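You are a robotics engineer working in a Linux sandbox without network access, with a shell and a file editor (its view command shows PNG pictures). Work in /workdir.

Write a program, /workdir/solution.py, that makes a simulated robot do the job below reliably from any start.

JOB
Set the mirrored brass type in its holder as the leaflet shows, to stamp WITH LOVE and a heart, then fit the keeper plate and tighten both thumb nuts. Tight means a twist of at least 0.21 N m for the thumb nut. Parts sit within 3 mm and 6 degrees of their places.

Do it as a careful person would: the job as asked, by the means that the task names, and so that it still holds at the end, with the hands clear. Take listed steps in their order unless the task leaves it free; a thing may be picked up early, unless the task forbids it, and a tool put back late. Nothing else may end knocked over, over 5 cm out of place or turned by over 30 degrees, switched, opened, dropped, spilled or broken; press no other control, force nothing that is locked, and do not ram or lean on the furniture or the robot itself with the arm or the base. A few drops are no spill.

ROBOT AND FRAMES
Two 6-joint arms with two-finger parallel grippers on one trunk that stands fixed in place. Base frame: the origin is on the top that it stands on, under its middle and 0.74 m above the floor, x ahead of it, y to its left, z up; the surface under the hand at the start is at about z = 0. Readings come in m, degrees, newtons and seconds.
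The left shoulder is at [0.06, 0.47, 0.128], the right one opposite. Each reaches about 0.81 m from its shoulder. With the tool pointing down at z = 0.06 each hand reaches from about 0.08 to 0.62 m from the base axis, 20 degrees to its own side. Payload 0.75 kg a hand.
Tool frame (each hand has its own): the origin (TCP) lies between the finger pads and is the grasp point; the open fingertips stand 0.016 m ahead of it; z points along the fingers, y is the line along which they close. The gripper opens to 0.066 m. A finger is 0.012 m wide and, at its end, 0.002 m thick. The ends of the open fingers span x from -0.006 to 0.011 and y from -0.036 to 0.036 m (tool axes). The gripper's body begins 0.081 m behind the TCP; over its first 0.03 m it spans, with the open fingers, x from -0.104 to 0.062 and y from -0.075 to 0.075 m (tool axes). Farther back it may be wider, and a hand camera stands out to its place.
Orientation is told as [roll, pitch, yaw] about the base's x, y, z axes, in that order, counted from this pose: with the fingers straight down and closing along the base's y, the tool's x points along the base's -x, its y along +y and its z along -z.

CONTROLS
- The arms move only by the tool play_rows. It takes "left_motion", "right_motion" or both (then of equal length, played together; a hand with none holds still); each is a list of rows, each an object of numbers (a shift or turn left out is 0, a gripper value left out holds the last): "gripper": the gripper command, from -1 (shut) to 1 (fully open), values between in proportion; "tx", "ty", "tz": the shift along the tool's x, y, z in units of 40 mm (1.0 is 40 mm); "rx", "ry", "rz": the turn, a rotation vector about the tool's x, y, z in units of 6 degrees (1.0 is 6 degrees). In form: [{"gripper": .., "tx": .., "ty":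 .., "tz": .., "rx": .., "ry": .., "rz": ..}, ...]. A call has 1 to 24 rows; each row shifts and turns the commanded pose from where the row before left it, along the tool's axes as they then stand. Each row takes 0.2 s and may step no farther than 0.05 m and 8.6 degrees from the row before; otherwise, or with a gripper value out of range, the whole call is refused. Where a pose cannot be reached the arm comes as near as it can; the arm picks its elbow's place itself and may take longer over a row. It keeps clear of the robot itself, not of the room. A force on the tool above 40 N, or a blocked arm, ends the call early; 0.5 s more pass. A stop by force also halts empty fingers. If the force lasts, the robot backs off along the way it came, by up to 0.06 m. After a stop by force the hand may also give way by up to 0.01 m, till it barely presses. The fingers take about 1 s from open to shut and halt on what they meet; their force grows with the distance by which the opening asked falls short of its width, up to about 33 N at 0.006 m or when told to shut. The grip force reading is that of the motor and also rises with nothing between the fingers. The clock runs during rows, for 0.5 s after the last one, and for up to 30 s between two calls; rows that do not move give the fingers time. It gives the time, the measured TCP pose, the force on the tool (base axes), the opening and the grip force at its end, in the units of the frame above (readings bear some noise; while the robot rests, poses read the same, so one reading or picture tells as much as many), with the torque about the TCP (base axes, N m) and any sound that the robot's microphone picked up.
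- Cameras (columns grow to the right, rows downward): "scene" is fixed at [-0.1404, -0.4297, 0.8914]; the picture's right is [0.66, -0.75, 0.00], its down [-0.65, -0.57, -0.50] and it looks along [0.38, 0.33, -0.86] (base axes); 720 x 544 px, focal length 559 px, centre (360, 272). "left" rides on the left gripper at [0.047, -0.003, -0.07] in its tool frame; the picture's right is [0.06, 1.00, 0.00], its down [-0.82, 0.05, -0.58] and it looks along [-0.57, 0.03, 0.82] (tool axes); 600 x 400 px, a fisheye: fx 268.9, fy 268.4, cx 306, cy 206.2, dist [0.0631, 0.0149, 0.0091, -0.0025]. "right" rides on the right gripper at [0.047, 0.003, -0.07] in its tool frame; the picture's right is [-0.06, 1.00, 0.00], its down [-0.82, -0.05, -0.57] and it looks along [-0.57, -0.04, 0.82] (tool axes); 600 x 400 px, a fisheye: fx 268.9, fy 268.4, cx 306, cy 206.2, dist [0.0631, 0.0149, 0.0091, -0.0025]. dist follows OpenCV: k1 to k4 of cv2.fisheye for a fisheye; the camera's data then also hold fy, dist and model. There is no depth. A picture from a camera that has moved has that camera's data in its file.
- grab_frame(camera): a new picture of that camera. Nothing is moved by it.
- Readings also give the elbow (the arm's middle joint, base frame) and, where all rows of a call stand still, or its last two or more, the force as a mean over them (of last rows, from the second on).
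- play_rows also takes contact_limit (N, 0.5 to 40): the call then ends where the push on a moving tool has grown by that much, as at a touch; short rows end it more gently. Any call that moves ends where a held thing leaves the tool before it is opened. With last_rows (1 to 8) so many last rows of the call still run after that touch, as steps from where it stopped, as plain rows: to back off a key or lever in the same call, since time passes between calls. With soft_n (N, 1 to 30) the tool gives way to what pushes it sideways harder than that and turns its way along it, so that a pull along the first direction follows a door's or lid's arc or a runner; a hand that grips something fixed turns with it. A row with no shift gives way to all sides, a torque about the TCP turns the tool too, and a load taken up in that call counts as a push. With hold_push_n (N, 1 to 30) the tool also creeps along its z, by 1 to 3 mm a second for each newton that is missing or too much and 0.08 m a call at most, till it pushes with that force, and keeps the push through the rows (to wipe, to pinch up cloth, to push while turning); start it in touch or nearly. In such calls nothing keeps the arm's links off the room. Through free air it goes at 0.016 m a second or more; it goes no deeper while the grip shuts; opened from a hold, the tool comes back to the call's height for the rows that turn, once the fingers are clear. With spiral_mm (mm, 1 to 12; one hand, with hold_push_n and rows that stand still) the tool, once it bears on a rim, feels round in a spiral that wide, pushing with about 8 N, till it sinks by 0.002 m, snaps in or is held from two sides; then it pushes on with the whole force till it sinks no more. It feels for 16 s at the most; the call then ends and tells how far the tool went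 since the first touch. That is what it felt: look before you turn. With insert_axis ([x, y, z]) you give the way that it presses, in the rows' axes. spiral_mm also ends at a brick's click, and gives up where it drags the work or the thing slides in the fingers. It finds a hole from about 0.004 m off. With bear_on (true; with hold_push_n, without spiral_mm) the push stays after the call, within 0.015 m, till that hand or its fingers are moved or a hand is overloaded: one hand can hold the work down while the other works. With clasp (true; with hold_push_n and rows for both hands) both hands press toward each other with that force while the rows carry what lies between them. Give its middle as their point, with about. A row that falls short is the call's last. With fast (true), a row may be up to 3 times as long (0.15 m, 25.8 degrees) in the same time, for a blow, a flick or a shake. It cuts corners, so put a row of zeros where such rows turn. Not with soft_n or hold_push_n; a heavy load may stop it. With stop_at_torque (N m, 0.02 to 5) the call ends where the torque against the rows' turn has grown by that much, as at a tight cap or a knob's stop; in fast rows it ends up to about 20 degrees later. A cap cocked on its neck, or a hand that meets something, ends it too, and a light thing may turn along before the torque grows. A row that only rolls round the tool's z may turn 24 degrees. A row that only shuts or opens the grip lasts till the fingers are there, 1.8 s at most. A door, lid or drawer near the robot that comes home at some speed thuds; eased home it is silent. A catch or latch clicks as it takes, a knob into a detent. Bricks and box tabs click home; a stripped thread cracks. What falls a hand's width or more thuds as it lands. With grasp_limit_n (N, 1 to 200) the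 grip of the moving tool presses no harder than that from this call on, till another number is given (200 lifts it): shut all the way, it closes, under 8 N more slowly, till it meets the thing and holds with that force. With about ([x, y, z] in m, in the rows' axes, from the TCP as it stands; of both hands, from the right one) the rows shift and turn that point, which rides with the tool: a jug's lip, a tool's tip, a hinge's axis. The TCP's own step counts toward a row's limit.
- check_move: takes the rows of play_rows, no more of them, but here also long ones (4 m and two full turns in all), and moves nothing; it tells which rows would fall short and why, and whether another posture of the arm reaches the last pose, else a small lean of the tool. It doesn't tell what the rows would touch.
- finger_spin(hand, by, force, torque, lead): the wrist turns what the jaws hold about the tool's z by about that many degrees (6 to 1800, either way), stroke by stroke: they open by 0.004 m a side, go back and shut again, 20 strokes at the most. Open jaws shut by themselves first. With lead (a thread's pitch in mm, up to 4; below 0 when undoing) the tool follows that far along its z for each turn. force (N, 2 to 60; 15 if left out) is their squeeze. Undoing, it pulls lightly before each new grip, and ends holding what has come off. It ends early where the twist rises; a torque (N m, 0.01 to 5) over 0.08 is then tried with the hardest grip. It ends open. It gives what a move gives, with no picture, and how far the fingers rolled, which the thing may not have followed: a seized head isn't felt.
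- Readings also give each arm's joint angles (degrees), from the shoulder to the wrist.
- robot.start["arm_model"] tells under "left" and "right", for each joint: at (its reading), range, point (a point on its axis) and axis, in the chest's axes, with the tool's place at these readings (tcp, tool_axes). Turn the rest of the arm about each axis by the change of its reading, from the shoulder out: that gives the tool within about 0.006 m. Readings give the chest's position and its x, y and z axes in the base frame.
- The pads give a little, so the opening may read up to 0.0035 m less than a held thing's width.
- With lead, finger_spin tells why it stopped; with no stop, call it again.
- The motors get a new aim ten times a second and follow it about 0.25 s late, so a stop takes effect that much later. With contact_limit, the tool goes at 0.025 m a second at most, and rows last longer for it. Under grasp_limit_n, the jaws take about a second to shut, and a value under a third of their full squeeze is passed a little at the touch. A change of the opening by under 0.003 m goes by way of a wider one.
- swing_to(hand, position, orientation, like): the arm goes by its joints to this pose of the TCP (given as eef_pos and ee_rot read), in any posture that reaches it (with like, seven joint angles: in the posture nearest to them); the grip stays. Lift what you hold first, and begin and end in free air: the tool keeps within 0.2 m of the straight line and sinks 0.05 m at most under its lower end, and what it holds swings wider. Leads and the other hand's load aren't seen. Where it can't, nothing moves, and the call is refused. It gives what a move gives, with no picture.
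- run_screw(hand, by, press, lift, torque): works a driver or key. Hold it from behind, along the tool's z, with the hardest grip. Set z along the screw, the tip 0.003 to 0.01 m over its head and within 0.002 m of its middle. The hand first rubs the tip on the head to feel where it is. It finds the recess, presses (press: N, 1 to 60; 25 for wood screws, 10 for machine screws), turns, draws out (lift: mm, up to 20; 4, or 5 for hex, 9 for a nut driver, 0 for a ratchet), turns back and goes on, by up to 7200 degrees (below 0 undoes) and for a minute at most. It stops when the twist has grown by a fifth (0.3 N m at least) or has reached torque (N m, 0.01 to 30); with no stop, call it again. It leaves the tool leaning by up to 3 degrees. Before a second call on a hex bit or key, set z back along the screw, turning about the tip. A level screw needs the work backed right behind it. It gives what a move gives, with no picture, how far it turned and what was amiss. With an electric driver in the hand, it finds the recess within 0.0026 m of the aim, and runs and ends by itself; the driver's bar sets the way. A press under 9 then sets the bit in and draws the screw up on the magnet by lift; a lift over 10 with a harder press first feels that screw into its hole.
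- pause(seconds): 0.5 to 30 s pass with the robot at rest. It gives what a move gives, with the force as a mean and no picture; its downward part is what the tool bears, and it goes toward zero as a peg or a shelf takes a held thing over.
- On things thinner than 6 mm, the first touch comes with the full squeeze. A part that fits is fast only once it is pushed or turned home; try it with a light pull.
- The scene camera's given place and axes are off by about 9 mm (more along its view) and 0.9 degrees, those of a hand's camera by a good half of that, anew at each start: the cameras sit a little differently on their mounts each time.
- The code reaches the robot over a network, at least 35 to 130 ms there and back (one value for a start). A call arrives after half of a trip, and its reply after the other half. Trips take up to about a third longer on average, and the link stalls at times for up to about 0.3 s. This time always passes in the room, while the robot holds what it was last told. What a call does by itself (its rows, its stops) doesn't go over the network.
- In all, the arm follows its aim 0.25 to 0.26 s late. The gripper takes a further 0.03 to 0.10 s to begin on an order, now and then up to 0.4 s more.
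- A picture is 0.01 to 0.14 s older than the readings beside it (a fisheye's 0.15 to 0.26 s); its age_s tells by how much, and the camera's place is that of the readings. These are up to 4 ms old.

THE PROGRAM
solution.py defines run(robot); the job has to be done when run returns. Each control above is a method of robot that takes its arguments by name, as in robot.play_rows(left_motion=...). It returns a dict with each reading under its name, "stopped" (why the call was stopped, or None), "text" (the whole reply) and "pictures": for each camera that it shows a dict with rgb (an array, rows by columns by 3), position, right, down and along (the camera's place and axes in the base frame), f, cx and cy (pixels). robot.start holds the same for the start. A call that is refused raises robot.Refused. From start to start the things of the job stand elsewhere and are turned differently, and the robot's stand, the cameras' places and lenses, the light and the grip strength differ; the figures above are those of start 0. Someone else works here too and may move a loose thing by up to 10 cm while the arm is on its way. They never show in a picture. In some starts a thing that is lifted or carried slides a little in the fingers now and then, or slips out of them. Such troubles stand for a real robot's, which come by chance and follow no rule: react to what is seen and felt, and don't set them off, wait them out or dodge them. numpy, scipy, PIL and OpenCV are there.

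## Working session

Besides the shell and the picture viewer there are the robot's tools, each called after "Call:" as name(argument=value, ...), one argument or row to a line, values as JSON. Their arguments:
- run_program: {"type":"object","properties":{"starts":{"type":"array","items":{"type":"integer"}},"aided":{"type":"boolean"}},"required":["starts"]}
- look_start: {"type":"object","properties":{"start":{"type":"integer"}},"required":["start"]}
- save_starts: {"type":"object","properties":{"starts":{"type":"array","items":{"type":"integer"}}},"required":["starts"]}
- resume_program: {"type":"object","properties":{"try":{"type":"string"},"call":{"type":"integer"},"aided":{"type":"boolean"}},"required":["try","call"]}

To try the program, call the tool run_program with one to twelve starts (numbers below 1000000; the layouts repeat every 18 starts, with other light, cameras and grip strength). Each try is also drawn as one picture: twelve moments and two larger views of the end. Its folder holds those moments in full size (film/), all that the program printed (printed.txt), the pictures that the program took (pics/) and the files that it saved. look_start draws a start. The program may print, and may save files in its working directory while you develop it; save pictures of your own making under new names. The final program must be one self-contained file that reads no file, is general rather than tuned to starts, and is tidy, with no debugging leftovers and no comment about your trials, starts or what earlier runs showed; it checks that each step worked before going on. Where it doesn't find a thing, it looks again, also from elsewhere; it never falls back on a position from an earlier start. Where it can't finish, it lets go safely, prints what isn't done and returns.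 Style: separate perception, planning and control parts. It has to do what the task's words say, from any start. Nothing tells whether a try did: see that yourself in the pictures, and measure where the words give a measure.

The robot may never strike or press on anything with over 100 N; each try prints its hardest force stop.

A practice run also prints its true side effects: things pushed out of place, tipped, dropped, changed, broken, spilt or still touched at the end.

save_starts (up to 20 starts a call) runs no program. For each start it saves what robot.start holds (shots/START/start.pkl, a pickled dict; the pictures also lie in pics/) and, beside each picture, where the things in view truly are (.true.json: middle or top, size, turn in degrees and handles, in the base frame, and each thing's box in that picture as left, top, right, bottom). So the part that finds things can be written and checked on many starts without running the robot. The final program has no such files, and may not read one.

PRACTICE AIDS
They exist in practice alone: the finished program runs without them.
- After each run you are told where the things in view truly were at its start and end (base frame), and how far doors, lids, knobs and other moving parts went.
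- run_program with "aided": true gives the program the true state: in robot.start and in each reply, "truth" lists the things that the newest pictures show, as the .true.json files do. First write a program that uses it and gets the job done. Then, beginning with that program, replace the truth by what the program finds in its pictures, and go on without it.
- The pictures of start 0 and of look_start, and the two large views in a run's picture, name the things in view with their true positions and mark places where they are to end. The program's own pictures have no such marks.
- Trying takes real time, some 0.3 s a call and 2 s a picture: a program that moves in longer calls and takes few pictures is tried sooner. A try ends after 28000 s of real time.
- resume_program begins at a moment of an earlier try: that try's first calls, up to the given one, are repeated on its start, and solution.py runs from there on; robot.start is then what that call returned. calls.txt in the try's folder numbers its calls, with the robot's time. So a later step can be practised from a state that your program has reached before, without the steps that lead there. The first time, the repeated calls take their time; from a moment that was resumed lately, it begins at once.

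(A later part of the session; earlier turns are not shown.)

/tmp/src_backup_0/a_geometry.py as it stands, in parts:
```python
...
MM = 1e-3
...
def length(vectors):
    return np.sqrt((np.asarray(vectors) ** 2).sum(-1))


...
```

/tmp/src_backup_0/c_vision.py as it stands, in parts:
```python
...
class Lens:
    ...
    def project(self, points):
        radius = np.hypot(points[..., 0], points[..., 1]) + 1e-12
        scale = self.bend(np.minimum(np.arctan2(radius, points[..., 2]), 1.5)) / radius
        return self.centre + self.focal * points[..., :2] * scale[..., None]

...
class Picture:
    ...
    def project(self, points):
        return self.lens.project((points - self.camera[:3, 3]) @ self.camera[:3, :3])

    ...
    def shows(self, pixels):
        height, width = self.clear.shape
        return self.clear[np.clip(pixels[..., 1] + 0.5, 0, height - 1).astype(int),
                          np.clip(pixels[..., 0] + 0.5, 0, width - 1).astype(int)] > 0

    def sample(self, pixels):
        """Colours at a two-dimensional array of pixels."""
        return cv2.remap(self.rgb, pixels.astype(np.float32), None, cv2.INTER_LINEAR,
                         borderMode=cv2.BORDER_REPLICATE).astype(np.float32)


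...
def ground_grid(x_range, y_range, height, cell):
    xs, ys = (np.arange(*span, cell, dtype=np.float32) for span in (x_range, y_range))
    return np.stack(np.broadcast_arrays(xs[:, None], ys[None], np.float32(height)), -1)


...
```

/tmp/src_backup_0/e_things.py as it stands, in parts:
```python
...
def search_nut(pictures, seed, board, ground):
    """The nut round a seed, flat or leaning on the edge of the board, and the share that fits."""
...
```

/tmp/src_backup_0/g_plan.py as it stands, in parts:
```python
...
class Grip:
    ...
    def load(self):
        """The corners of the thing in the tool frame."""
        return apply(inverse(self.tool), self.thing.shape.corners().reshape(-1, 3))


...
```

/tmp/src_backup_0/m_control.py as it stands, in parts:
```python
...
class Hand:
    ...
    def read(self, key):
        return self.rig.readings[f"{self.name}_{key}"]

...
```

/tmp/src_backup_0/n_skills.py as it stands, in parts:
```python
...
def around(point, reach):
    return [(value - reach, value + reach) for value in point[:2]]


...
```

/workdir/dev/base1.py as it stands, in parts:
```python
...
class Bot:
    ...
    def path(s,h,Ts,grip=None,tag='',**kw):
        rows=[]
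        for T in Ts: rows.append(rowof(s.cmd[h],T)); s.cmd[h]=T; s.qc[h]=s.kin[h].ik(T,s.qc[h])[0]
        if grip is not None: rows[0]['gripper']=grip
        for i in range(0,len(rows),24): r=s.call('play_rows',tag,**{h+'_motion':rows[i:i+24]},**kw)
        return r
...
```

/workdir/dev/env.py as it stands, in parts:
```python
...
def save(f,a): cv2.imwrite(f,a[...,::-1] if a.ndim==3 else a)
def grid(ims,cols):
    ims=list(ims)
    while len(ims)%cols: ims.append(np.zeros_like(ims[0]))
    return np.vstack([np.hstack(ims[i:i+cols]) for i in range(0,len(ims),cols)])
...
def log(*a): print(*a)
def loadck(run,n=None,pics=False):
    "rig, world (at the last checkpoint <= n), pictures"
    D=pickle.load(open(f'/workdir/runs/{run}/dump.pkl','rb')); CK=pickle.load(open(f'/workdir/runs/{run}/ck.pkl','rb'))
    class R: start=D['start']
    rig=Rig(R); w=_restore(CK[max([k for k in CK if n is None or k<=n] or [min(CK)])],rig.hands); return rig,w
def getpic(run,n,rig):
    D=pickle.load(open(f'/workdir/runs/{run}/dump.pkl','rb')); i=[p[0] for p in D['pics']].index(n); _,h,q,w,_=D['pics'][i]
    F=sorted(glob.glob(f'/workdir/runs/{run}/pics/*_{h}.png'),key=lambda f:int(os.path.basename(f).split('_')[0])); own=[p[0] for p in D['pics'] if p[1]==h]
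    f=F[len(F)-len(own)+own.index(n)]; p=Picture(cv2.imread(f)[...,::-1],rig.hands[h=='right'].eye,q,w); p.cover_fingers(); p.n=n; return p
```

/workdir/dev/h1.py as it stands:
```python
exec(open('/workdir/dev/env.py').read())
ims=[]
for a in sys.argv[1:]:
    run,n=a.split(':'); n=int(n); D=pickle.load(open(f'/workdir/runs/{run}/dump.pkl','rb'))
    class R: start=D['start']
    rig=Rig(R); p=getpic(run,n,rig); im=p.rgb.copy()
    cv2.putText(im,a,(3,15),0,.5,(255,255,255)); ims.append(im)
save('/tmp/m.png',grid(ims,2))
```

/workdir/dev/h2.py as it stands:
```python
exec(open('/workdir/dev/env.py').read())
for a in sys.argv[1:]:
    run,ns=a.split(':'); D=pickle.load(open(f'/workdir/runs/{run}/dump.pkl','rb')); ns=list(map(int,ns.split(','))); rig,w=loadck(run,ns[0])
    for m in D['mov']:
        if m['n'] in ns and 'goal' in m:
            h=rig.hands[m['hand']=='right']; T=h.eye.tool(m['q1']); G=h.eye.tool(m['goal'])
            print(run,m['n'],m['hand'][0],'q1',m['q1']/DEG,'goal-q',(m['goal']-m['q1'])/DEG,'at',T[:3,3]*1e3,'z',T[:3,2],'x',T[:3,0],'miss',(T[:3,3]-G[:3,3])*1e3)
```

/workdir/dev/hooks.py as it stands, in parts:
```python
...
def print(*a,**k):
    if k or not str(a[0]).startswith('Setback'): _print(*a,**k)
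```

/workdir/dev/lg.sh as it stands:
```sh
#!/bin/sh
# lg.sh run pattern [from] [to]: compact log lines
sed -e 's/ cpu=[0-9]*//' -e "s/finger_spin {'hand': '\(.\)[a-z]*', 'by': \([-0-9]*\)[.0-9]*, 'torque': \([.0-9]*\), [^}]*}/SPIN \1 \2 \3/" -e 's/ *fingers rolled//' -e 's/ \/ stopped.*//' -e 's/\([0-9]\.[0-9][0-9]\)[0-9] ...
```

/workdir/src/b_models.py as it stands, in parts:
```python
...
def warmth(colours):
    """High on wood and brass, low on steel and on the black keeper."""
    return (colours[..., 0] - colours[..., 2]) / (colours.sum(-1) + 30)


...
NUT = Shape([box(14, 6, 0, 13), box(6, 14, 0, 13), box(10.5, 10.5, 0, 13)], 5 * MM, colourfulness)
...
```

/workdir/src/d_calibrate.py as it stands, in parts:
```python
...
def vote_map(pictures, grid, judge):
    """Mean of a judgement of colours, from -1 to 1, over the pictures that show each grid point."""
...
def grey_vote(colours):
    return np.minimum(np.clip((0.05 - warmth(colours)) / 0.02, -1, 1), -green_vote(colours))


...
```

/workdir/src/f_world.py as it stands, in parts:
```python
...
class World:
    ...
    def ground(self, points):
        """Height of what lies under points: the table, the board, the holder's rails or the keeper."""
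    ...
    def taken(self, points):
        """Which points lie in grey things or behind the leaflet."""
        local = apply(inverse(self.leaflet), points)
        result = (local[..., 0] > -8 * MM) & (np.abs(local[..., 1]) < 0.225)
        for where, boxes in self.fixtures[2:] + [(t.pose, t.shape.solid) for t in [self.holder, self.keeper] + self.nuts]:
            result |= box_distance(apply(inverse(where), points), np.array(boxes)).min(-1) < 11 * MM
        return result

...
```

```bash
cd /workdir; sed -n 100,240p src/c_vision.py; cat src/d_calibrate.py
```

```text
        offsets, strength = peaks(steps, change)
        return offsets, strength > 12
    value = cue(colours)
    rough, rise = peaks(steps, (value[:, 4:] - value[:, :-4]) * (1 - 0.3 * (steps / reach) ** 2))
    offsets, strength = peaks(steps, change * (np.abs(steps - rough[:, None]) < 1.6))
    return np.where(strength > 0, offsets, rough), rise > 0.025


class Marks:
    """Edge points of a thing, each with the plane through the camera in which it was seen."""

    def __init__(self, picture, points, pixels, normals, reach, cue, weight=1.0):
        self.picture, self.sought = picture, len(points)
        self.points, self.planes, self.weight = points, points, weight
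        if len(points):
            offsets, found = seek_edges(picture, pixels, normals, reach, cue)
            pixels = pixels + offsets[:, None] * normals
            found &= picture.shows(pixels)
            pixels, along = pixels[found], normals[found, ::-1] * [1, -1]
            self.points = points[found]
            self.planes = unit(cross(picture.lens.rays(pixels), picture.lens.rays(pixels + along)))

    def errors(self, where):
        """Misses in pixels, and how they change with a step of the thing in its own axes."""
        view = inverse(self.picture.camera) @ where
        seen = apply(view, self.points)
        planes = self.planes * (self.picture.lens.focal[0] / length(seen))[:, None]
        own = planes @ view[:3, :3]
        return (planes * seen).sum(1), np.hstack([own, cross(self.points, own)])

    def equations(self, where, scale):
        """Robustly weighted normal equations for a step of the thing."""
        errors, slopes = self.errors(where)
        weighted = slopes.T * (self.weight / (1 + (errors / scale) ** 2) ** 2 / scale ** 2)
        return weighted @ slopes, weighted @ errors

    def hits(self, where, within=1.0):
        return int((np.abs(self.errors(where)[0]) < within).sum())


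def mark_shape(picture, shape, where, reach):
    """Seeks the outline of a shape, and its inner edges too once the pose is nearly right."""
    points, pixels, normals, outer = shape.outline(picture, where, reach <= 3 or shape is MATS)
    marks = [Marks(picture, points[outer], pixels[outer], normals[outer], reach, shape.cue)]
    if reach <= 3 and not outer.all():
        marks.append(Marks(picture, points[~outer], pixels[~outer], normals[~outer], 2.5, None, 0.5))
    return marks


def fit_edges(mark, where, reaches, trust):
    """Moves a thing onto its edges; gives its pose and the share of the edge points that fit.

    mark(pose, reach) gives the Marks; trust is the information matrix of the first pose.
    """
    first, marks = where, []
    for reach in reaches:
        marks = mark(where, reach)
        for _ in range(4):
            matrix, vector = trust.copy(), trust @ step_between(first, where)
            for group in marks:
                more = group.equations(where, max(reach / 4, 0.6))
                matrix, vector = matrix + more[0], vector + more[1]
            where = where @ step_pose(-np.linalg.solve(matrix, vector))
    return where, sum(m.hits(where) for m in marks) / max(sum(m.sought for m in marks), 20)


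def fit_shape(pictures, shape, where, reaches, trust):
    return fit_edges(lambda now, reach: [m for p in pictures for m in mark_shape(p, shape, now, reach)],
                     where, reaches, trust)


def ground_grid(x_range, y_range, height, cell):
    xs, ys = (np.arange(*span, cell, dtype=np.float32) for span in (x_range, y_range))
    return np.stack(np.broadcast_arrays(xs[:, None], ys[None], np.float32(height)), -1)


# ======================================================================================
# Perception: where the hands truly are
# ======================================================================================

class Eye:
    """The true pose of a hand and of its camera as a function of the joint readings.

    The unknowns are a step of the arm's foot, an offset of each joint, a step of the tool
    on the wrist and the camera's mount on the tool.
    """

    TRUST = stiffness([3 * MM] * 3, [0.7 * DEG] * 3, [3 * DEG] * 6, [1.5 * MM] * 3, [0.3 * DEG] * 3)

    def __init__(self, linkage, data, tool):
        self.linkage, self.lens = linkage, Lens(data)
        axes = np.array([data["right"], data["down"], data["along"]]).T
        self.mount = inverse(tool) @ pose(rotation(rotation_vector(axes)), data["position"])
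        self.foot = pose(None, linkage.shoulder)
        self.wood = 0.2  # yellowness of the table in this camera
        self.set(np.zeros(18))

    def set(self, values):
        self.values, self.offsets = values, values[6:12]
        self.base = self.foot @ step_pose(values[:6]) @ inverse(self.foot)
        self.flange = step_pose(values[12:])

    def tool(self, joints):
        return self.base @ self.linkage.forward(joints + self.offsets) @ self.flange

    def camera(self, joints):
        return self.tool(joints) @ self.mount

    def joints(self, tool):
        """The joint readings at which the tool truly has this pose."""
        return self.linkage.solve(inverse(self.base) @ tool @ inverse(self.flange)) - self.offsets

    def slopes(self, joints):
        """Step of the camera, in its own axes, for a change of each unknown."""
        to_camera = adjoint(inverse(self.mount))
        return np.hstack([adjoint(inverse(self.camera(joints)) @ self.foot),
                          to_camera @ self.linkage.jacobian(joints + self.offsets), to_camera])

    def fit_mount(self, pictures):
        """Finds the camera's place on the tool from the outline of the fingers."""
        def mark(tool, reach):
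            marks = []
            for picture, side in itertools.product(pictures, (-1, 1)):
                edges = (FINGER_EDGES + [0, picture.opening / 2, 0]) * [1, side, 1]
                shares = np.linspace(0.1, 0.88, 10), np.linspace(0.25, 0.75, 4), np.linspace(0.1, 0.88, 10)
                points, ahead = (np.vstack([a + (s[:, None] + more) * (b - a) for (a, b), s in zip(edges, shares)])
                                 for more in (0, 0.01))
                pixels = picture.project(apply(tool, points))
                normals = unit(picture.project(apply(tool, ahead)) - pixels)[:, ::-1] * [side, -side]
                marks.append(Marks(picture, points, pixels, normals, reach,
                                   lambda colours: 0.1 * brightness(colours)))
            return marks

        for picture in pictures:
            picture.camera, picture.clear[:] = np.eye(4), 1
        tool, share = fit_edges(mark, inverse(self.mount), (36, 24, 12, 5, 3),
                                stiffness([5 * MM] * 3, [0.3 * DEG] * 3))
        self.mount = inverse(tool)
        return share


def footprint(boxes, yaw, cell, half, grow=0.0):
    """Top view of boxes as a 0/1 picture whose rows run along x, centred on the origin."""
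    rows, columns = (round(h / cell) for h in half)
    canvas = np.zeros((2 * rows + 1, 2 * columns + 1), np.float32)
    for low, high in boxes:
        low, high = low[:2] - grow, high[:2] + grow
        corners = np.array([low, (low[0], high[1]), high, (high[0], low[1])]) @ rot_z(yaw)[:2, :2].T
        corners = (corners / cell + [rows, columns])[:, ::-1]
        cv2.fillConvexPoly(canvas, np.round(corners * 16).astype(np.int32), 1.0, shift=4)
    return canvas


def match_footprint(votes, grid, boxes, yaws, half, band):
    """Best planar pose of a footprint on a map that is positive on the thing, negative off it."""
    cell, best = float(grid[1, 0, 0] - grid[0, 0, 0]), (-np.inf, None)
    for yaw in yaws:
        inner = footprint(boxes, yaw, cell, half)
        template = 2 * inner - footprint(boxes, yaw, cell, half, band)
        scores = cv2.matchTemplate(votes, template / np.abs(template).sum(), cv2.TM_CCORR)
        row, column = np.unravel_index(scores.argmax(), scores.shape)
        if scores[row, column] > best[0]:
            x, y, _ = grid[row + inner.shape[0] // 2, column + inner.shape[1] // 2]
            best = float(scores[row, column]), pose(rot_z(yaw), (x, y, 0))
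    return best


def vote_map(pictures, grid, judge):
    """Mean of a judgement of colours, from -1 to 1, over the pictures that show each grid point."""
    total, count = 0, 0
    for picture in pictures:
        pixels = picture.project(grid)
        shown = picture.shows(pixels)
        total, count = total + judge(picture.sample(pixels)) * shown, count + shown
    return (total / np.maximum(count, 1)).astype(np.float32)


def green_vote(colours):
    return np.clip((-0.07 - redness(colours)) / 0.02, -1, 1)


def grey_vote(colours):
    return np.minimum(np.clip((0.05 - warmth(colours)) / 0.02, -1, 1), -green_vote(colours))


def mark_mats(picture):
    """Finds the mats in a picture whose camera pose is still rough: their pose and Marks."""
    grid = ground_grid((0.0, 0.5), (-0.5, 0.5), 8 * MM, 5 * MM)
    _, board = match_footprint(vote_map([picture], grid, green_vote), grid, MATS.boxes,
                               np.arange(-6, 7, 3) * DEG, (0.15, 0.34), 20 * MM)
    board, share = fit_shape([picture], MATS, board, (24, 12, 5),
                             stiffness([20 * MM] * 3, [3 * DEG] * 3))
    marks = mark_shape(picture, MATS, board, 3)[0]
    return (board, marks) if share > 0.6 and marks.hits(board) >= 40 else None


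def find_bar(pictures, shape, board, heights, skip=None, hints=()):
    """Finds the holder or the keeper, both long and grey, anywhere in front of the leaflet."""
    x, y, _ = board[:3, 3]
    grid = ground_grid((x - 0.36, x + 0.27), (y - 0.36, y + 0.36), heights[0] + 8 * MM, 4 * MM)
    votes = vote_map(pictures, grid, grey_vote)
    votes[(grid[..., 0] > x + 0.14) & (votes > 0)] = 0
    if skip is not None:
        votes[(np.abs(apply(inverse(skip), grid)[..., :2]) < HOLDER.boxes[0, 1, :2]).all(-1)] = -0.5
    score, where = match_footprint(votes, grid, shape.boxes, np.arange(-60, 61, 3) * DEG,
                                   (0.14, 0.15), 8 * MM)
    starts = [raised(where, height) for height in heights if score > 0.25] + list(hints)
    trust = stiffness([8 * MM] * 3, [2 * DEG, 5 * DEG, 3 * DEG])
    where, share = max((fit_shape(pictures, shape, start, (14, 8, 4, 3), trust) for start in starts),
                       key=lambda fit: fit[1], default=(None, 0))
    log('  bar', round(score, 2), round(share, 2))
    return where if share > 0.35 else None


def adjust(eyes, poses, sightings, scales):
    """Fits the arms' unknowns and the poses of the things to all edges at once.

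    poses maps names to poses, with "board" first; sightings are pairs of a name and Marks.
    Each picture may also stray a little from the arm's model.
    """
    pictures = list({id(m.picture): m.picture for _, m in sightings}.values())
    keys = [id(e) for e in eyes] + list(poses) + [id(p) for p in pictures]
    sizes = [18] * len(eyes) + [6] * (len(poses) + len(pictures))
    slot = {k: np.arange(end - size, end) for k, size, end in zip(keys, sizes, np.cumsum(sizes))}
    trust = np.zeros(sum(sizes))
    values = np.zeros(sum(sizes))
    for eye in eyes:
        trust[slot[id(eye)]], values[slot[id(eye)]] = np.diag(Eye.TRUST), eye.values
    for picture in pictures:
        trust[slot[id(picture)]] = np.diag(stiffness([0.2 * MM] * 3, [0.04 * DEG] * 3))
    loose = np.diag(stiffness([0.1] * 3, [1.0] * 3)).copy()
    for name in poses:
        trust[slot[name]] = loose
    trust[slot["board"][2:5]] = 1e12  # the board lies flat on the table
    first = dict(poses)
    for scale in scales:
        matrix, vector = np.diag(trust), trust * values
        slopes = {}
        for picture in pictures:
            picture.camera = picture.eye.camera(picture.joints) @ step_pose(values[slot[id(picture)]])
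            slopes[id(picture)] = np.hstack([picture.eye.slopes(picture.joints), np.eye(6)])
        for name, marks in sightings:
            picture = marks.picture
            local, pull = marks.equations(poses[name], scale)
            chain = np.hstack([np.eye(6), -adjoint(inverse(poses[name]) @ picture.camera)
                               @ slopes[id(picture)]])
            index = np.concatenate([slot[name], slot[id(picture.eye)], slot[id(picture)]])
            matrix[np.ix_(index, index)] += 0.2 * chain.T @ local @ chain
            vector[index] += 0.2 * chain.T @ pull
        values -= np.linalg.solve(matrix, vector)
        for eye in eyes:
            eye.set(values[slot[id(eye)]].copy())
        for name in poses:
            poses[name] = first[name] @ step_pose(values[slot[name]])
    for picture in pictures:
        picture.camera = picture.eye.camera(picture.joints) @ step_pose(values[slot[id(picture)]])


def calibrate(eyes, pictures):
    """Calibrates both arms on the mats, the holder and the keeper; gives their poses, or None."""
    for eye in eyes:
        own = [p for p in pictures if p.eye is eye]
        if eye.fit_mount(own[:3]) < 0.6 and eye.fit_mount(own[3:6]) < 0.6:
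            return None
        eye.wood = np.median([yellowness(p.rgb[20:180:8, 60:540:8].astype(float)) for p in own])
    for picture in pictures:
        picture.cover_fingers()
        picture.camera = picture.eye.camera(picture.joints)
    found = [f for f in map(mark_mats, pictures) if f]
    if any(sum(m.picture.eye is eye for _, m in found) < 3 for eye in eyes):
        return None
    poses = {"board": shift(*np.median([b[:2, 3] for b, _ in found], 0), 0)}
    adjust(eyes, poses, [("board", m) for _, m in found], (100, 50, 20, 8, 3, 1.5, 1))
    for picture in pictures:
        picture.camera = picture.eye.camera(picture.joints)
    clearest = [m.picture for _, m in found]
    poses["holder"] = find_bar(clearest, HOLDER, poses["board"], HOLDER_HEIGHTS)
    if poses["holder"] is None:
        return None
    poses["keeper"] = find_bar(clearest, KEEPER, poses["board"], KEEPER_HEIGHTS, poses["holder"])
    if poses["keeper"] is None:
        return None
    shapes = {"board": MATS, "holder": HOLDER, "keeper": KEEPER}
    for reach in (6, 3, 3):
        sightings = [(name, marks) for picture in pictures for name, shape in shapes.items()
                     for marks in mark_shape(picture, shape, poses[name], reach)]
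        adjust(eyes, poses, sightings, [max(reach / 4, 0.6)] * 3)
    return poses
```

```bash
cd /workdir; cat > dev/n1.py <<'E'
exec(open('/workdir/dev/env.py').read())
run=sys.argv[1]; pt=np.array([float(sys.argv[2]),float(sys.argv[3]),12])*1e-3
rig,w=loadck(run,0); D=pickle.load(open(f'/workdir/runs/{run}/dump.pkl','rb'))
P=[getpic(run,p[0],rig) for p in D['pics'][:22]]
grid_=ground_grid(*around(pt,.045),0,3*MM); grid_[...,2]=np.maximum(w.ground(grid_)+NUT.height,15*MM)
radii = length(ground_grid((-21 * MM, 22 * MM), (-21 * MM, 22 * MM), 0, 3 * MM))
disc, ring = radii < 11.5 * MM, (16 * MM < radii) & (radii < 22 * MM)
v=vote_map(P,grid_,grey_vote); sc=cv2.filter2D(v, -1, (disc / disc.sum() - ring / ring.sum()) / 2); b=np.unravel_index(sc.argmax(),sc.shape)
print(sc.max(),grid_[b],w.taken(grid_[b][None]),search_nut(P,grid_[b].astype(float),w.board,w.ground)[1])
ims=[]
for p in P:
    u=p.project(pt)
    if p.shows(u):
        im=cv2.getRectSubPix(p.rgb,(80,80),tuple(map(float,u))); ims.append(cv2.resize(im,None,fx=2,fy=2)); c=p.sample(u[None,None]+np.array([[[0,4],[4,0],[-4,0]]])); print(p.n,c[0].mean(0),warmth(c).mean().round(3),grey_vote(c).mean().round(2))
save('/tmp/m.png',grid(ims,6))
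E
python3 dev/n1.py 028_start43 157 -271; grep -n "def warmth" -A4 src/b_models.py; grep -n "def colourfulness" -A4 src/b_models.py
```

```text
0.11045768 [ 0.15 -0.25  0.01] [False] 0.11
19 [ 156.67  164.00  163.33] -0.016 1.0
23 [ 179.67  183.67  178.33] 0.001 0.87
32 [ 143.33  167.67  185.33] -0.08 1.0
34 [ 120.33  141.33  155.00] -0.078 1.0
36 [  81.67   96.33  107.33] -0.082 0.99
38 [ 70.67  86.00  96.33] -0.095 0.59
46 [ 68.00  80.67  86.67] -0.064 0.96
32:def warmth(colours):
33-    """High on wood and brass, low on steel and on the black keeper."""
34-    return (colours[..., 0] - colours[..., 2]) / (colours.sum(-1) + 30)
35-
36-
42:def colourfulness(colours):
43-    """High on wood, brass and the mats, low on steel and on the black keeper."""
44-    return np.maximum(warmth(colours), -0.02 - redness(colours))
45-
46-
```

View /tmp/m.png

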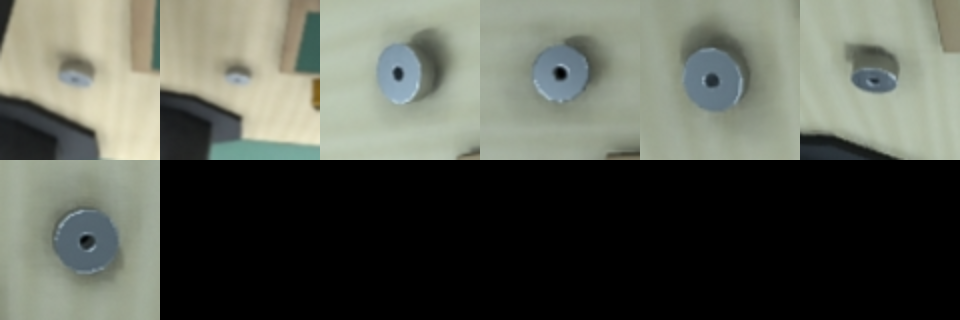

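```bash
cd /workdir; sed -n 1,60p src/b_models.py | tail -48; cat > dev/c1.py <<'E'
exec(open('/workdir/dev/env.py').read())
for run in sys.argv[1:]:
    run=os.path.basename(run)
    rig,w=loadck(run,0); D=pickle.load(open(f'/workdir/runs/{run}/dump.pkl','rb'))
    P=[getpic(run,p[0],rig) for p in D['pics'][:22]]; out=run[4:]
    for h in rig.hands:
        own=[p for p in P if p.eye is h.eye]
        def med(g):
            c=np.vstack([p.sample(p.project(g))[p.shows(p.project(g))] for p in own]); return np.median(np.log((c[:,[0,2]]+1)/(c[:,1:2]+1)),0),np.median(c[:,1])
        bx,by=w.board[:2,3]
        t=med(ground_grid((bx-.2,bx-.14),(-.25,.25),0,.01)); b=med(ground_grid((bx+.06,bx+.11),(by-.25,by+.25),.008,.01))
        a=np.vstack([p.rgb[20:180:8, 60:540:8].reshape(-1,3).astype(float) for p in own]); r=np.log((a[:,[0,2]]+1)/(a[:,1:2]+1)); 
        br=a[:,1]>np.median(a[:,1])
        out+=f' | T{t[0]}{t[1]:.0f} B-T{b[0]-t[0]} all-T{np.median(r,0)-t[0]} br-T{np.median(r[br],0)-t[0]}'
    print(out,flush=True)
E
python3 dev/c1.py runs/028_start* runs/018_start*
```

```text
    return np.array([[x - half_x, y - half_y, bottom], [x + half_x, y + half_y, top]]) * MM


def frame_boxes(half_x, half_y, inner_x, inner_y, bottom, top):
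    """Four boxes round a rectangular opening."""
    sides = [box((half_x - inner_x) / 2, half_y, bottom, top, x=s * (half_x + inner_x) / 2)
             for s in (-1, 1)]
    ends = [box(inner_x, (half_y - inner_y) / 2, bottom, top, y=s * (half_y + inner_y) / 2)
            for s in (-1, 1)]
    return sides + ends


def box_distance(points, boxes):
    """Distance of each point from each box (the last axis); negative inside."""
    points = np.asarray(points)[..., None, :]
    beyond = np.maximum(boxes[:, 0] - points, points - boxes[:, 1])
    return length(np.maximum(beyond, 0)) + np.minimum(beyond.max(-1), 0)


def warmth(colours):
    """High on wood and brass, low on steel and on the black keeper."""
    return (colours[..., 0] - colours[..., 2]) / (colours.sum(-1) + 30)


def redness(colours):
    """High on wood, low on the green mats."""
    return (colours[..., 0] - colours[..., 1]) / (colours.sum(-1) + 30)


def colourfulness(colours):
    """High on wood, brass and the mats, low on steel and on the black keeper."""
    return np.maximum(warmth(colours), -0.02 - redness(colours))


def yellowness(colours):
    """Far higher on brass than on anything else."""
    return np.log((0.3 * colours[..., 0] + 0.7 * colours[..., 1] + 12) / (colours[..., 2] + 12))


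def brightness(colours):
    return np.log(colours.mean(-1) + 30)


class Shape:
    """A thing made of boxes, with points along its edges.

    The cue is a measure of colour that rises where a ray leaves the thing's outline. Sides of
    steel mirror the table, so that only the edges of upper faces serve for a fine fit. A black
start36 | T[ 0.11 -0.17]157 B-T[ 0.09 -0.07] all-T[ 0.00 -0.01] br-T[ 0.00 -0.01] | T[ 0.10 -0.23]161 B-T[ 0.10 -0.09] all-T[-0.00  0.01] br-T[-0.00  0.00]
start37 | T[ 0.09 -0.19]168 B-T[ 0.08 -0.09] all-T[ 0.01 -0.02] br-T[ 0.01 -0.02] | T[ 0.11 -0.20]176 B-T[ 0.10 -0.13] all-T[ 0.00 -0.02] br-T[ 0.01 -0.03]
start38 | T[ 0.15 -0.24]170 B-T[ 0.08 -0.07] all-T[-0.00 -0.00] br-T[ 0.00 -0.01] | T[ 0.13 -0.24]160 B-T[ 0.10 -0.10] all-T[-0.00  0.01] br-T[-0.00  0.01]
start39 | T[ 0.15 -0.24]202 B-T[ 0.08 -0.08] all-T[ 0.00 -0.00] br-T[ 0.01 -0.01] | T[ 0.07 -0.18]192 B-T[ 0.09 -0.10] all-T[-0.01  0.01] br-T[-0.01  0.00]
start40 | T[ 0.10 -0.25]136 B-T[ 0.09 -0.05] all-T[ 0.01 -0.01] br-T[ 0.01 -0.01] | T[ 0.07 -0.24]136 B-T[ 0.10 -0.10] all-T[ 0.00  0.00] br-T[ 0.00 -0.01]
start41 | T[ 0.11 -0.22]203 B-T[ 0.08 -0.09] all-T[ 0.00 -0.00] br-T[ 0.00 -0.01] | T[ 0.11 -0.22]177 B-T[ 0.09 -0.10] all-T[-0.02  0.02] br-T[-0.02  0.01]
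start42 | T[ 0.12 -0.27]171 B-T[ 0.06 -0.04] all-T[ 0.00 -0.01] br-T[ 0.00 -0.01] | T[ 0.13 -0.27]171 B-T[ 0.10 -0.09] all-T[-0.00  0.02] br-T[ 0.00  0.01]
start43 | T[ 0.03 -0.16]175 B-T[ 0.09 -0.07] all-T[ 0.00 -0.00] br-T[ 0.00 -0.01] | T[-0.06 -0.12]151 B-T[ 0.09 -0.09] all-T[ 0.00  0.01] br-T[ 0.00  0.01]
start44 | T[ 0.07 -0.20]166 B-T[ 0.09 -0.08] all-T[ 0.00 -0.00] br-T[ 0.00 -0.01] | T[ 0.07 -0.21]171 B-T[ 0.10 -0.10] all-T[-0.00  0.01] br-T[-0.00  0.01]
start18 | T[ 0.07 -0.20]163 B-T[ 0.07 -0.07] all-T[ 0.00 -0.01] br-T[ 0.00 -0.01] | T[ 0.07 -0.23]168 B-T[ 0.08 -0.09] all-T[-0.01  0.02] br-T[-0.00  0.01]
start19 | T[ 0.03 -0.18]124 B-T[ 0.09 -0.08] all-T[ 0.01 -0.02] br-T[ 0.01 -0.02] | T[ 0.07 -0.17]151 B-T[ 0.11 -0.14] all-T[ 0.01 -0.05] br-T[ 0.02 -0.06]
start20 | T[ 0.00 -0.15]195 B-T[ 0.07 -0.06] all-T[ 0.00  0.00] br-T[ 0.01 -0.00] | T[ 0.05 -0.18]185 B-T[ 0.08 -0.10] all-T[-0.01  0.02] br-T[-0.00  0.01]
start21 | T[ 0.09 -0.23]181 B-T[ 0.07 -0.07] all-T[ 0.00 -0.01] br-T[ 0.01 -0.01] | T[ 0.05 -0.23]165 B-T[ 0.10 -0.10] all-T[-0.01  0.03] br-T[-0.01  0.02]
start24 | T[ 0.12 -0.20]177 B-T[ 0.07 -0.06] all-T[ 0.00 -0.00] br-T[ 0.00 -0.00] | T[ 0.13 -0.25]165 B-T[ 0.09 -0.11] all-T[-0.01  0.00] br-T[ 0.00 -0.01]
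start27 | T[ 0.07 -0.19]198 B-T[ 0.07 -0.06] all-T[ 0.00 -0.00] br-T[ 0.01 -0.01] | T[ 0.07 -0.21]181 B-T[ 0.09 -0.09] all-T[-0.02  0.03] br-T[-0.01  0.03]
start30 | T[ 0.12 -0.28]145 B-T[ 0.10 -0.07] all-T[ 0.00 -0.00] br-T[ 0.00 -0.00] | T[ 0.15 -0.30]183 B-T[ 0.10 -0.10] all-T[ 0.00  0.00] br-T[ 0.00 -0.01]
start33 | T[ 0.06 -0.23]218 B-T[ 0.08 -0.09] all-T[ 0.01 -0.03] br-T[ 0.01 -0.02] | T[-0.01 -0.06]126 B-T[ 0.18 -0.28] all-T[ 0.08 -0.17] br-T[ 0.09 -0.18]
```

```bash
cd /workdir; W=170 dev/lg.sh 028_start44 '.' 355 465 | sed 's/ t=[0-9]*//' | uniq | cut -c1-170 | grep -vE "play_rows" | (head -8; echo ...; tail -12); echo; W=170 dev/lg.sh 028_start40 '.' 269 276 | sed 's/ t=[0-9]*//' | uniq; W=170 dev/lg.sh 028_start40 '.' 345 392 | sed 's/ t=[0-9]*//' | uniq | head -32
```

```text
[355] put nut [180. 210. 0.] [-0.07 -1.35 -0.27 -0.17 -0.05 -0.44]
[359] approach nut nut True True [-0.87 -0.5 -0. -0. 0. -0.09]
[361] pick nut left ease 1.00 open 43 lean 0 err [-1.37 -0.82 -1.74 0.08 -0.21 0.02]
[362] width -2.3 22.4
[365] held True [ 0.76 -0.1 -0.18 -1.08 1.21 -0.05]
[365] holder [-1.07 -4.46 -0.29 -0.07 0.02 -0.45] 0.77 PUSHED 1.31 0
[366] steer [0 0 4] [ 0.8 -0.55 4.71] [-0.26 -0.11 -0.43] 1.6
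[367] steer [ 0. 0. -5.5] [-0.06 -0.93 -1. ] [-0.32 -0.19 -0.44] 10.6
...

[271] held True [-0.06 -0.04 0.8 0.37 0.24 -0.14]
[273] row ['W', 'I', 'T', 'H', 'L', 'O', 'V', 'E', 'heart'] W:[-0.88 0.07] I:[-0.54 0.2 ] T:[-1.46 -0.09] H:[-1.08 -0.53] blank:[-0.29 0.36] L:[-1.18 0.06] O:[-1.57
[273] SETBACK the holder is not where it was
[275] held True [-0.1 -0.39 0.27 -1.6 0.38 0.07]
[345] combed [-1.19 0.4 15.3 ] -2.4
[346] steer [ 0. -0.06 11. ] [ 0.24 -0.14 9.93] [0.33 0.18 0.2 ] 0.1
[347] steer [ 0. -0.06 1. ] [-0.92 -0.6 0.75] [ 0.08 0.19 -0.12] 0.9
[354] holder [-0.46 -0.03 -0.12 -0.01 -0.02 -0.16] 0.56 1.27 0
[354] misses 0.6 0.7 0.3 0.0 - 0.5 -0.1 0.0 -0.2 -0.0
[354] holder [ 0.61 0.14 -0.1 0. -0.01 0.24] 0.67 1.16 0
[354] misses 0.2 0.1 -0.2 -0.6 - 0.0 -0.4 -0.5 -1.0 -0.2
[358] approach nut nut True True [-0.83 -0.58 -0.04 0.04 -0.01 -0.01]
[360] pick nut left ease 1.00 open 43 lean 0 err [-0.29 0.1 -1.36 0.1 -0.21 -0.14]
[361] width -2.4 33.0
[364] held True [ 0.47 0.07 -0.29 0.03 0.99 -0.03]
[364] holder [-0.4 -0.38 -0.05 -0.01 0. 0.04] 0.84 1.34 0
[365] steer [0 0 4] [ 0.39 -0.57 4.89] [-0.28 -0.29 0.34] 1.3
[366] steer [ 0. 0. -5.5] [ 0.45 -0.33 -5.63] [ 0.05 -0.04 0.24] 3.1
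[368] strokes left -120 105
[370] holder [-0.85 -0.29 -0.03 -0.01 0. 0.06] 0.59 1.19 0
[370] nut [0.73 0.73 0.75 0.75 0.73] [ 0.53 -0.24 0.21]
[373] pinch [ 0.47 0.27 -0.47] 26.9
[374] stroke False 223 0.06 26.9 5.4
[379] pinch [10.81 0.51 -2.77] 19.4
[380] SETBACK the fingers miss the nut
[380] strokes left -120 105
[383] holder [-1.19 0.1 0.02 0. -0. 0.05] 0.6 1.16 0
[383] nut [0.69 0.69 0.69 0.69 0.69] [ 0.85 -0.34 0.23]
[386] pinch [ 0.89 -0.04 -1.06] 27.0
[387] stroke False 223 0.07 27.0 4.8
[392] pinch [ 9.99 0.21 -2.38] 20.4
```

```bash
cd /workdir; W=170 dev/lg.sh 028_start44 '.' 367 465 | sed 's/ t=[0-9]*//' | uniq | cut -c1-170 | grep -vE "play_rows" | tail -42 | paste - - | cut -c1-200; echo; W=170 dev/lg.sh 028_start40 '.' 392 450 | sed 's/ t=[0-9]*//' | uniq | grep -v play_rows | paste - - | head -24;  python3 dev/h2.py 028_start40:371,372,377,378 | uniq | cut -c12-260; python3 dev/h1.py 028_start40:273 028_start40:231 028_start44:441 028_start39:98 2>&1 | tail -1
```

```text
[367] steer [ 0. 0. -5.5] [-0.06 -0.93 -1. ] [-0.32 -0.19 -0.44] 10.6	[368] steer [ 0. 0. -5.5] [ 0.05 -0.36 -1.01] [-0.06 -0.14 0.16] 12.4
[369] steer [ 1.2 0. -5.5] [ 1.55 -1.25 -0.78] [-0.2 -0.53 0.05] 11.0	[370] steer [-0.97 0.71 -5.5 ] [-1.18 -0.62 -0.9 ] [-0.01 -0.42 -0.25] 10.3
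[371] steer [ 0.37 -1.14 -5.5 ] [ 0.59 -1.87 -0.9 ] [-0.03 -0.28 0.05] 11.4	[372] steer [ 0.37 1.14 -5.5 ] [ 0.71 1.21 -4.53] [-0.29 0.03 0.07] 0.5
[374] strokes left -120 105	[376] holder [ 0.2 -0. 0.15 0.04 -0. -0.13] 0.97 1.49 0
[376] nut [0.77 0.5 0.73 0.77 0.23] [-0.1 2.24 0.25]	[378] pinch [-0.17 -0.16 -0.67] 25.2
[379] stroke False 224 0.05 25.2 5.4	[384] pinch [ 1.67 -0.35 -1.01] 25.2
[385] stroke False 223 0.05 25.2 4.8	[390] pinch [ 3. -0.01 -1.95] 25.4
[391] stroke False 224 0.04 25.4 4.1	[396] pinch [ 3.8 -0.21 -1.69] 25.4
[397] stroke False 224 0.08 25.4 3.5	[402] pinch [ 3.56 -0.1 -1.8 ] 25.3
[403] stroke False 223 0.1 25.3 2.9	[408] pinch [ 3.8 -0.42 -2.03] 25.1
[409] stroke False 224 0.05 25.1 2.3	[414] pinch [ 4.46 -0.25 -3.25] 25.3
[415] stroke False 223 0.05 25.3 1.7	[420] pinch [ 5.19 -0.34 -2.99] 24.9
[421] stroke False 224 0.07 24.9 1.0	[426] pinch [ 4.8 0.14 -3.09] 25.2
[429] stroke False 224 0.07 25.5 0.4	[434] pinch [ 6.33 0.02 -3.04] 25.3
[436] stroke True 148 -0.08 25.4 -0.0	[441] holder [ 0.41 -0.06 0.01 0. 0.01 0.18] 0.52 1.13 0
[441] nut [0.77 0.58 0.77 0.77 0.79] [-0.42 -0.99 0.23]	[444] pinch [0.28 0.34 0.03] 26.0
[462] pulled [ 0.25 0.23 0.22 0.23 0.28 0.2 0.23 0.2 0.15 0.13 0.11 0.03 0.03 -0.03 -0.07 0.14 0.34 0.35] 25.3	[465] END []

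[392] pinch [ 9.99 0.21 -2.38] 20.4	[393] SETBACK the fingers miss the nut
[393] strokes left -120 105	[396] holder [-1.19 0.01 0.01 0. -0. -0. ] 0.57 1.05 0
[396] nut [0.69 0.69 0.69 0.69 0.69] [ 0.76 -0.3 0.18]	[399] pinch [ 1.15 0.27 -0.35] 27.2
[400] stroke False 223 0.07 27.2 4.1	[403] pinch [-0.78 0.03 -0.49] 26.9
[404] stroke False 223 0.06 26.9 3.5	[407] pinch [ 0.23 0.42 -0.88] 26.9
[408] stroke False 224 0.06 26.9 2.9	[411] pinch [ 0.73 0.26 -0.74] 27.0
[412] stroke False 224 0.06 26.9 2.3	[415] pinch [ 0.34 0.38 -1.12] 26.9
[416] stroke False 225 0.07 26.9 1.7	[421] pinch [ 0.45 0.65 -0.47] 26.7
[422] stroke False 225 0.08 26.7 1.0	[427] pinch [-0.07 0.76 0.69] 26.6
[430] stroke False 224 0.06 26.1 0.4	[435] pinch [-2.07 1.66 -0.34] 25.2
[437] stroke True 167 -0.24 25.2 -0.1	[442] holder [-3.52 1.94 -0.18 -0.03 0.03 0.85] 0.53 PUSHED 1.16 0
[442] nut [0.71 0.71 0.73 0.75 0.71] [-0.19 -0.11 0.17]	[444] pinch [ 0.03 -0.1 -0.31] 25.1
[448] pulled [0.25 0.27 0.34 0.37] 25.1	
 371 l q1 [ -80.85   22.89   96.65    9.53   59.01 -118.97] goal-q [ 0.22  0.20  0.12 -0.21 -0.06  0.31] at [ 153.05   92.60   64.42] z [ 0.17 -0.00 -0.99] x [-0.84 -0.52 -0.15] miss [-0.71 -1.04  2.00]
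 372 l q1 [ -80.78   22.96   96.69    9.28   58.88 -118.80] goal-q [ 0.15  0.12  0.08  0.04  0.07  0.15] at [ 152.74   92.52   63.59] z [ 0.17 -0.00 -0.99] x [-0.84 -0.52 -0.14] miss [-1.02 -1.12  1.18]
 377 l q1 [ -81.18   23.07   96.22    9.33   59.04 -119.58] goal-q [ 0.57  0.08  0.59 -0.00 -0.19  0.25] at [ 150.63   89.80   65.09] z [ 0.17 -0.01 -0.99] x [-0.84 -0.52 -0.14] miss [-3.23 -3.85  3.29]
 378 l q1 [ -81.11   23.08   96.38    9.24   58.79 -119.40] goal-q [ 0.50  0.06  0.43  0.09  0.06  0.07] at [ 150.71   90.01   64.18] z [ 0.17 -0.01 -0.99] x [-0.84 -0.52 -0.14] miss [-3.14 -3.64  2.38]
ValueError: 231 is not in list
```

```bash
cd /workdir; python3 dev/h1.py 028_start40:271 028_start40:273 028_start37:231 028_start39:98 028_start39:87 028_start42:557 2>&1 | tail -1
```

```text
(no output)
```

View /tmp/m.png

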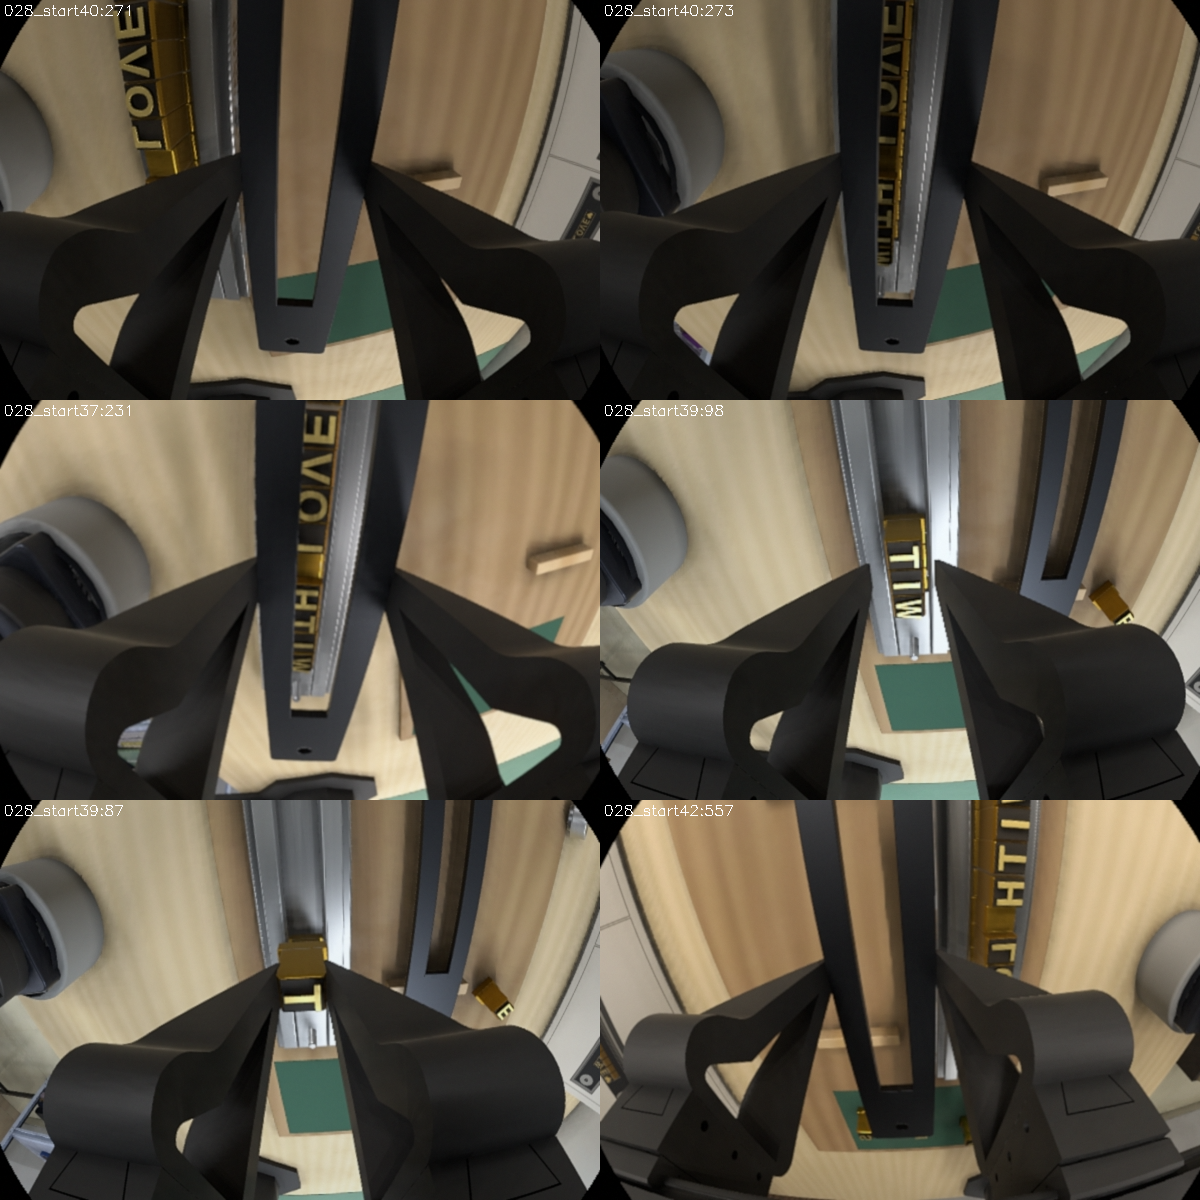

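```bash
cd /workdir; W=135 dev/lg.sh 028_start42 'pick|width|SETB|put ' 45 552 | sed -e 's/ t=[0-9]*//' -e 's/stopped in row \([0-9]*\).*/row \1/' -e 's/err \[\([^ ]*\) /err [\1 /' | awk '/width/{printf " w%s f%s",$3,$4; next}{printf "\n%s",$0}' | cut -c1-125 | grep -v "arm was stopped" | head -64
```

```text
[49] SETBACK the right arm fell short
[55] pick None right ease 0.66 open 44 lean 20 err [ 0.46 -0.08 0.12 0.32 0.22 -0.24] w-1.2 f32.6
[61] put None [ 120. -165.35 6.88] [ 0.48 0.86 1.3 -0.25 0.09 -0.11]
[67] pick None right ease 0.70 open 32 lean 40 err [ 0.37 -0.53 -0.33 0.11 -0.19 0.44] w-1.0 f33.1
[73] put None [ 120. -150. 0.] [ 1.55 -0.76 1.07 -0.24 -0.39 0.11]
[82] pick None left ease 0.95 open 42 lean 10 err [ 0.93 -0.72 -0.57 0.54 -0.05 -0.12] w-0.9 f33.1
[88] put None [113.57 33.87 6.88] [-0.38 -0.63 0.31 -0.22 0.09 -0.01]
[94] pick None left ease 1.00 open 32 lean 40 err [-1.53 0.95 -0.9 0.03 0.04 0.07] w-1.1 f33.0
[96] SETBACK the block has slipped out
[108] pick None left ease 1.00 open 30 lean 4 err [0.68 0.9 0.49 0.05 0.18 0.24] w-0.7 f33.1
[114] put None [113.61 33.94 10.56] [ 0.63 -1.11 -0.52 0.14 -0.02 -0.04]
[124] pick None right ease 1.00 open 30 lean 4 err [-0.64 -0.03 -3.08 -0.07 -0.09 -0.12] w-1.2 f32.9
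[127] SETBACK there is no place for the W
[131] put None [124.67 52.62 10.55] [ 0.42 -0.28 -0.82 0.09 0.15 -0.27]
[137] pick None right ease 1.00 open 30 lean 4 err [-0.94 -0.66 -1.2 -0.01 -0.47 0.1 ] w-1.3 f33.1
[139] SETBACK there is no place for the W
[143] put None [124.12 52.62 10.54] [ 0.34 -0.18 -1.63 0.18 0.44 -0.15]
[149] pick None right ease 1.00 open 30 lean 4 err [-1.42 0.26 -2.76 -0.11 -0.34 -0.02] w-1.0 f33.1
[152] SETBACK there is no place for the W
[156] put None [124.68 53.28 10.54] [ 1.17 0.46 -0.29 -0.09 0.38 0.06]
[162] pick None right ease 1.00 open 30 lean 4 err [-1.99 0.24 -2.1 -0.02 -0.21 0.09] w-1.2 f32.9
[164] SETBACK there is no place for the W
[168] put None [124.56 52.74 10.54] [ 0.48 -0.79 0.2 -0.07 0.37 -0.24]
[174] pick None right ease 1.00 open 30 lean 4 err [-1.01 -0.26 -0.94 -0.12 -0.51 -0.06] w-0.9 f32.7
[180] put None [ 197.22 -225. 18.56] [-0.05 0.7 0.39 -0.19 -0.11 0.15]
[186] pick None right ease 1.00 open 30 lean 46 err [-0.24 -0.97 -1.52 0.21 -0.03 -0.07] w-1.1 f33.3
[192] put None [ 210. -225. 8.] [-0.32 -0.04 -0.06 0.31 -0.18 -0.04]
[201] pick None left ease 0.98 open 30 lean 45 err [-1.82 1.22 -1. 0.16 0.03 0.33] w-0.8 f32.5
[208] put None [360. -15. 8.] [ 1.65 0.83 2.39 0.05 -0.71 0.25]
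[215] pick W right ease 1.00 open 32 lean 0 err [ 0.49 -0.07 -2.69 -0.27 -0. 0.42] w-1.1 f33.1
[232] pick I right ease 1.00 open 32 lean 0 err [-1.18 0.23 -1.24 -0.06 -0.38 0.09] w-0.9 f33.4
[247] pick None right ease 1.00 open 32 lean 10 err [ 0.88 0.45 -1.53 -0.23 0.11 0.08] w-1.2 f32.8
[254] put None [127.67 31.71 6.88] [-0.75 0.43 1.3 -0.12 -0.1 -0.28]
[262] pick None left ease 0.72 open 32 lean 40 err [ 2.5 1.68 -1.54 -0.14 0.3 -0.47] w-1.1 f33.0
[266] SETBACK the block has slipped out
[278] pick None left ease 0.98 open 32 lean 10 err [-0.28 1.39 -3.41 -0.34 -0.25 0.14] w-0.8 f33.0
[285] put None [112.32 31.71 6.88] [ 0.07 0.88 -0.42 0.17 0. -0.16]
[291] pick None left ease 1.00 open 32 lean 40 err [-1.69 -0.31 -0.61 0.18 -0.01 -0.02] w-1.1 f33.1
[297] put None [360. -15. 8.] [ 1.15 -0.42 0.35 -0.09 -0.34 0.16]
[304] pick T right ease 1.00 open 32 lean 0 err [-0.81 -0.47 -0.84 -0.09 -0.07 0.2 ] w-1.1 f33.3
[319] pick H right ease 1.00 open 32 lean 0 err [-0.48 -1.72 -1.4 -0.09 -0.12 0.11] w-1.0 f33.1
[321] SETBACK the H has slipped out
[333] pick None right ease 1.00 open 30 lean 15 err [-1.94 0.08 -0.82 0.02 -0.4 -0.07] w-1.1 f33.0
[339] put None [112.35 31.75 10.42] [ 0.27 -0.6 0.46 0.15 0.17 -0.21]
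[347] pick None left ease 0.85 open 24 lean 45 err [-0.35 0.9 -0.31 -0.35 -0.22 -0.17] w-1.3 f32.7
[353] put None [120. 45. 0.] [ 0.55 -0.82 1. 0.02 -0.28 -0.08]
[361] pick H right ease 1.00 open 32 lean 0 err [ 0.16 1.05 -2.13 -0.36 -0.31 0.03] w-1.0 f32.7
[378] pick blank right ease 1.00 open 32 lean 0 err [ 0.43 -0.38 -0.57 0.25 -0.27 0.44] w-1.3 f33.1
[380] SETBACK the blank has slipped out
[392] pick blank right ease 1.00 open 32 lean 0 err [ 0.05 -0.21 0.37 0.06 0.25 0.21] w-1.1 f33.4
[408] pick L right ease 1.00 open 32 lean 0 err [-0.01 0.52 -0.52 -0.22 -0.11 0.1 ] w-1.1 f32.3
[427] pick O left ease 1.00 open 32 lean 0 err [-0.36 -1.11 -1.04 0.15 -0.1 0.06] w-1.0 f33.6
[443] pick V right ease 1.00 open 32 lean 0 err [ 0.15 0.2 -0.5 -0.11 -0.02 0.11] w-1.1 f33.5
[458] pick E right ease 1.00 open 32 lean 0 err [-1.67 -0.33 -2.07 -0.02 -0.37 0.05] w-1.1 f33.6
[476] pick heart left ease 1.00 open 32 lean 0 err [-0.37 0.63 -0.85 -0.22 -0.2 0.06] w-0.8 f33.1
[478] SETBACK the heart has slipped out
[491] pick None left ease 1.00 open 32 lean 40 err [ 1.18 1.36 -1.46 -0.44 0.07 -0.15] w-1.1 f32.9
[493] SETBACK the block has slipped out
[505] pick None left ease 1.00 open 32 lean 40 err [ 1.5 1.97 -1.63 -0.58 -0.12 0.18] w-0.8 f33.2
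[508] SETBACK the block has slipped out
[521] pick None left ease 0.95 open 32 lean 40 err [ 2.25 1.33 -0.44 -0.13 0.18 -0.33] w-1.1 f33.2
[527] put None [120. 30. 0.] [ 0.57 -0.76 -0.21 -0.03 -0.11 0.29]
[533] pick heart left ease 1.00 open 32 lean 0 err [-0.58 -0.08 -1.21 -0.01 0.07 -0.04] w-0.9 f32.8
```

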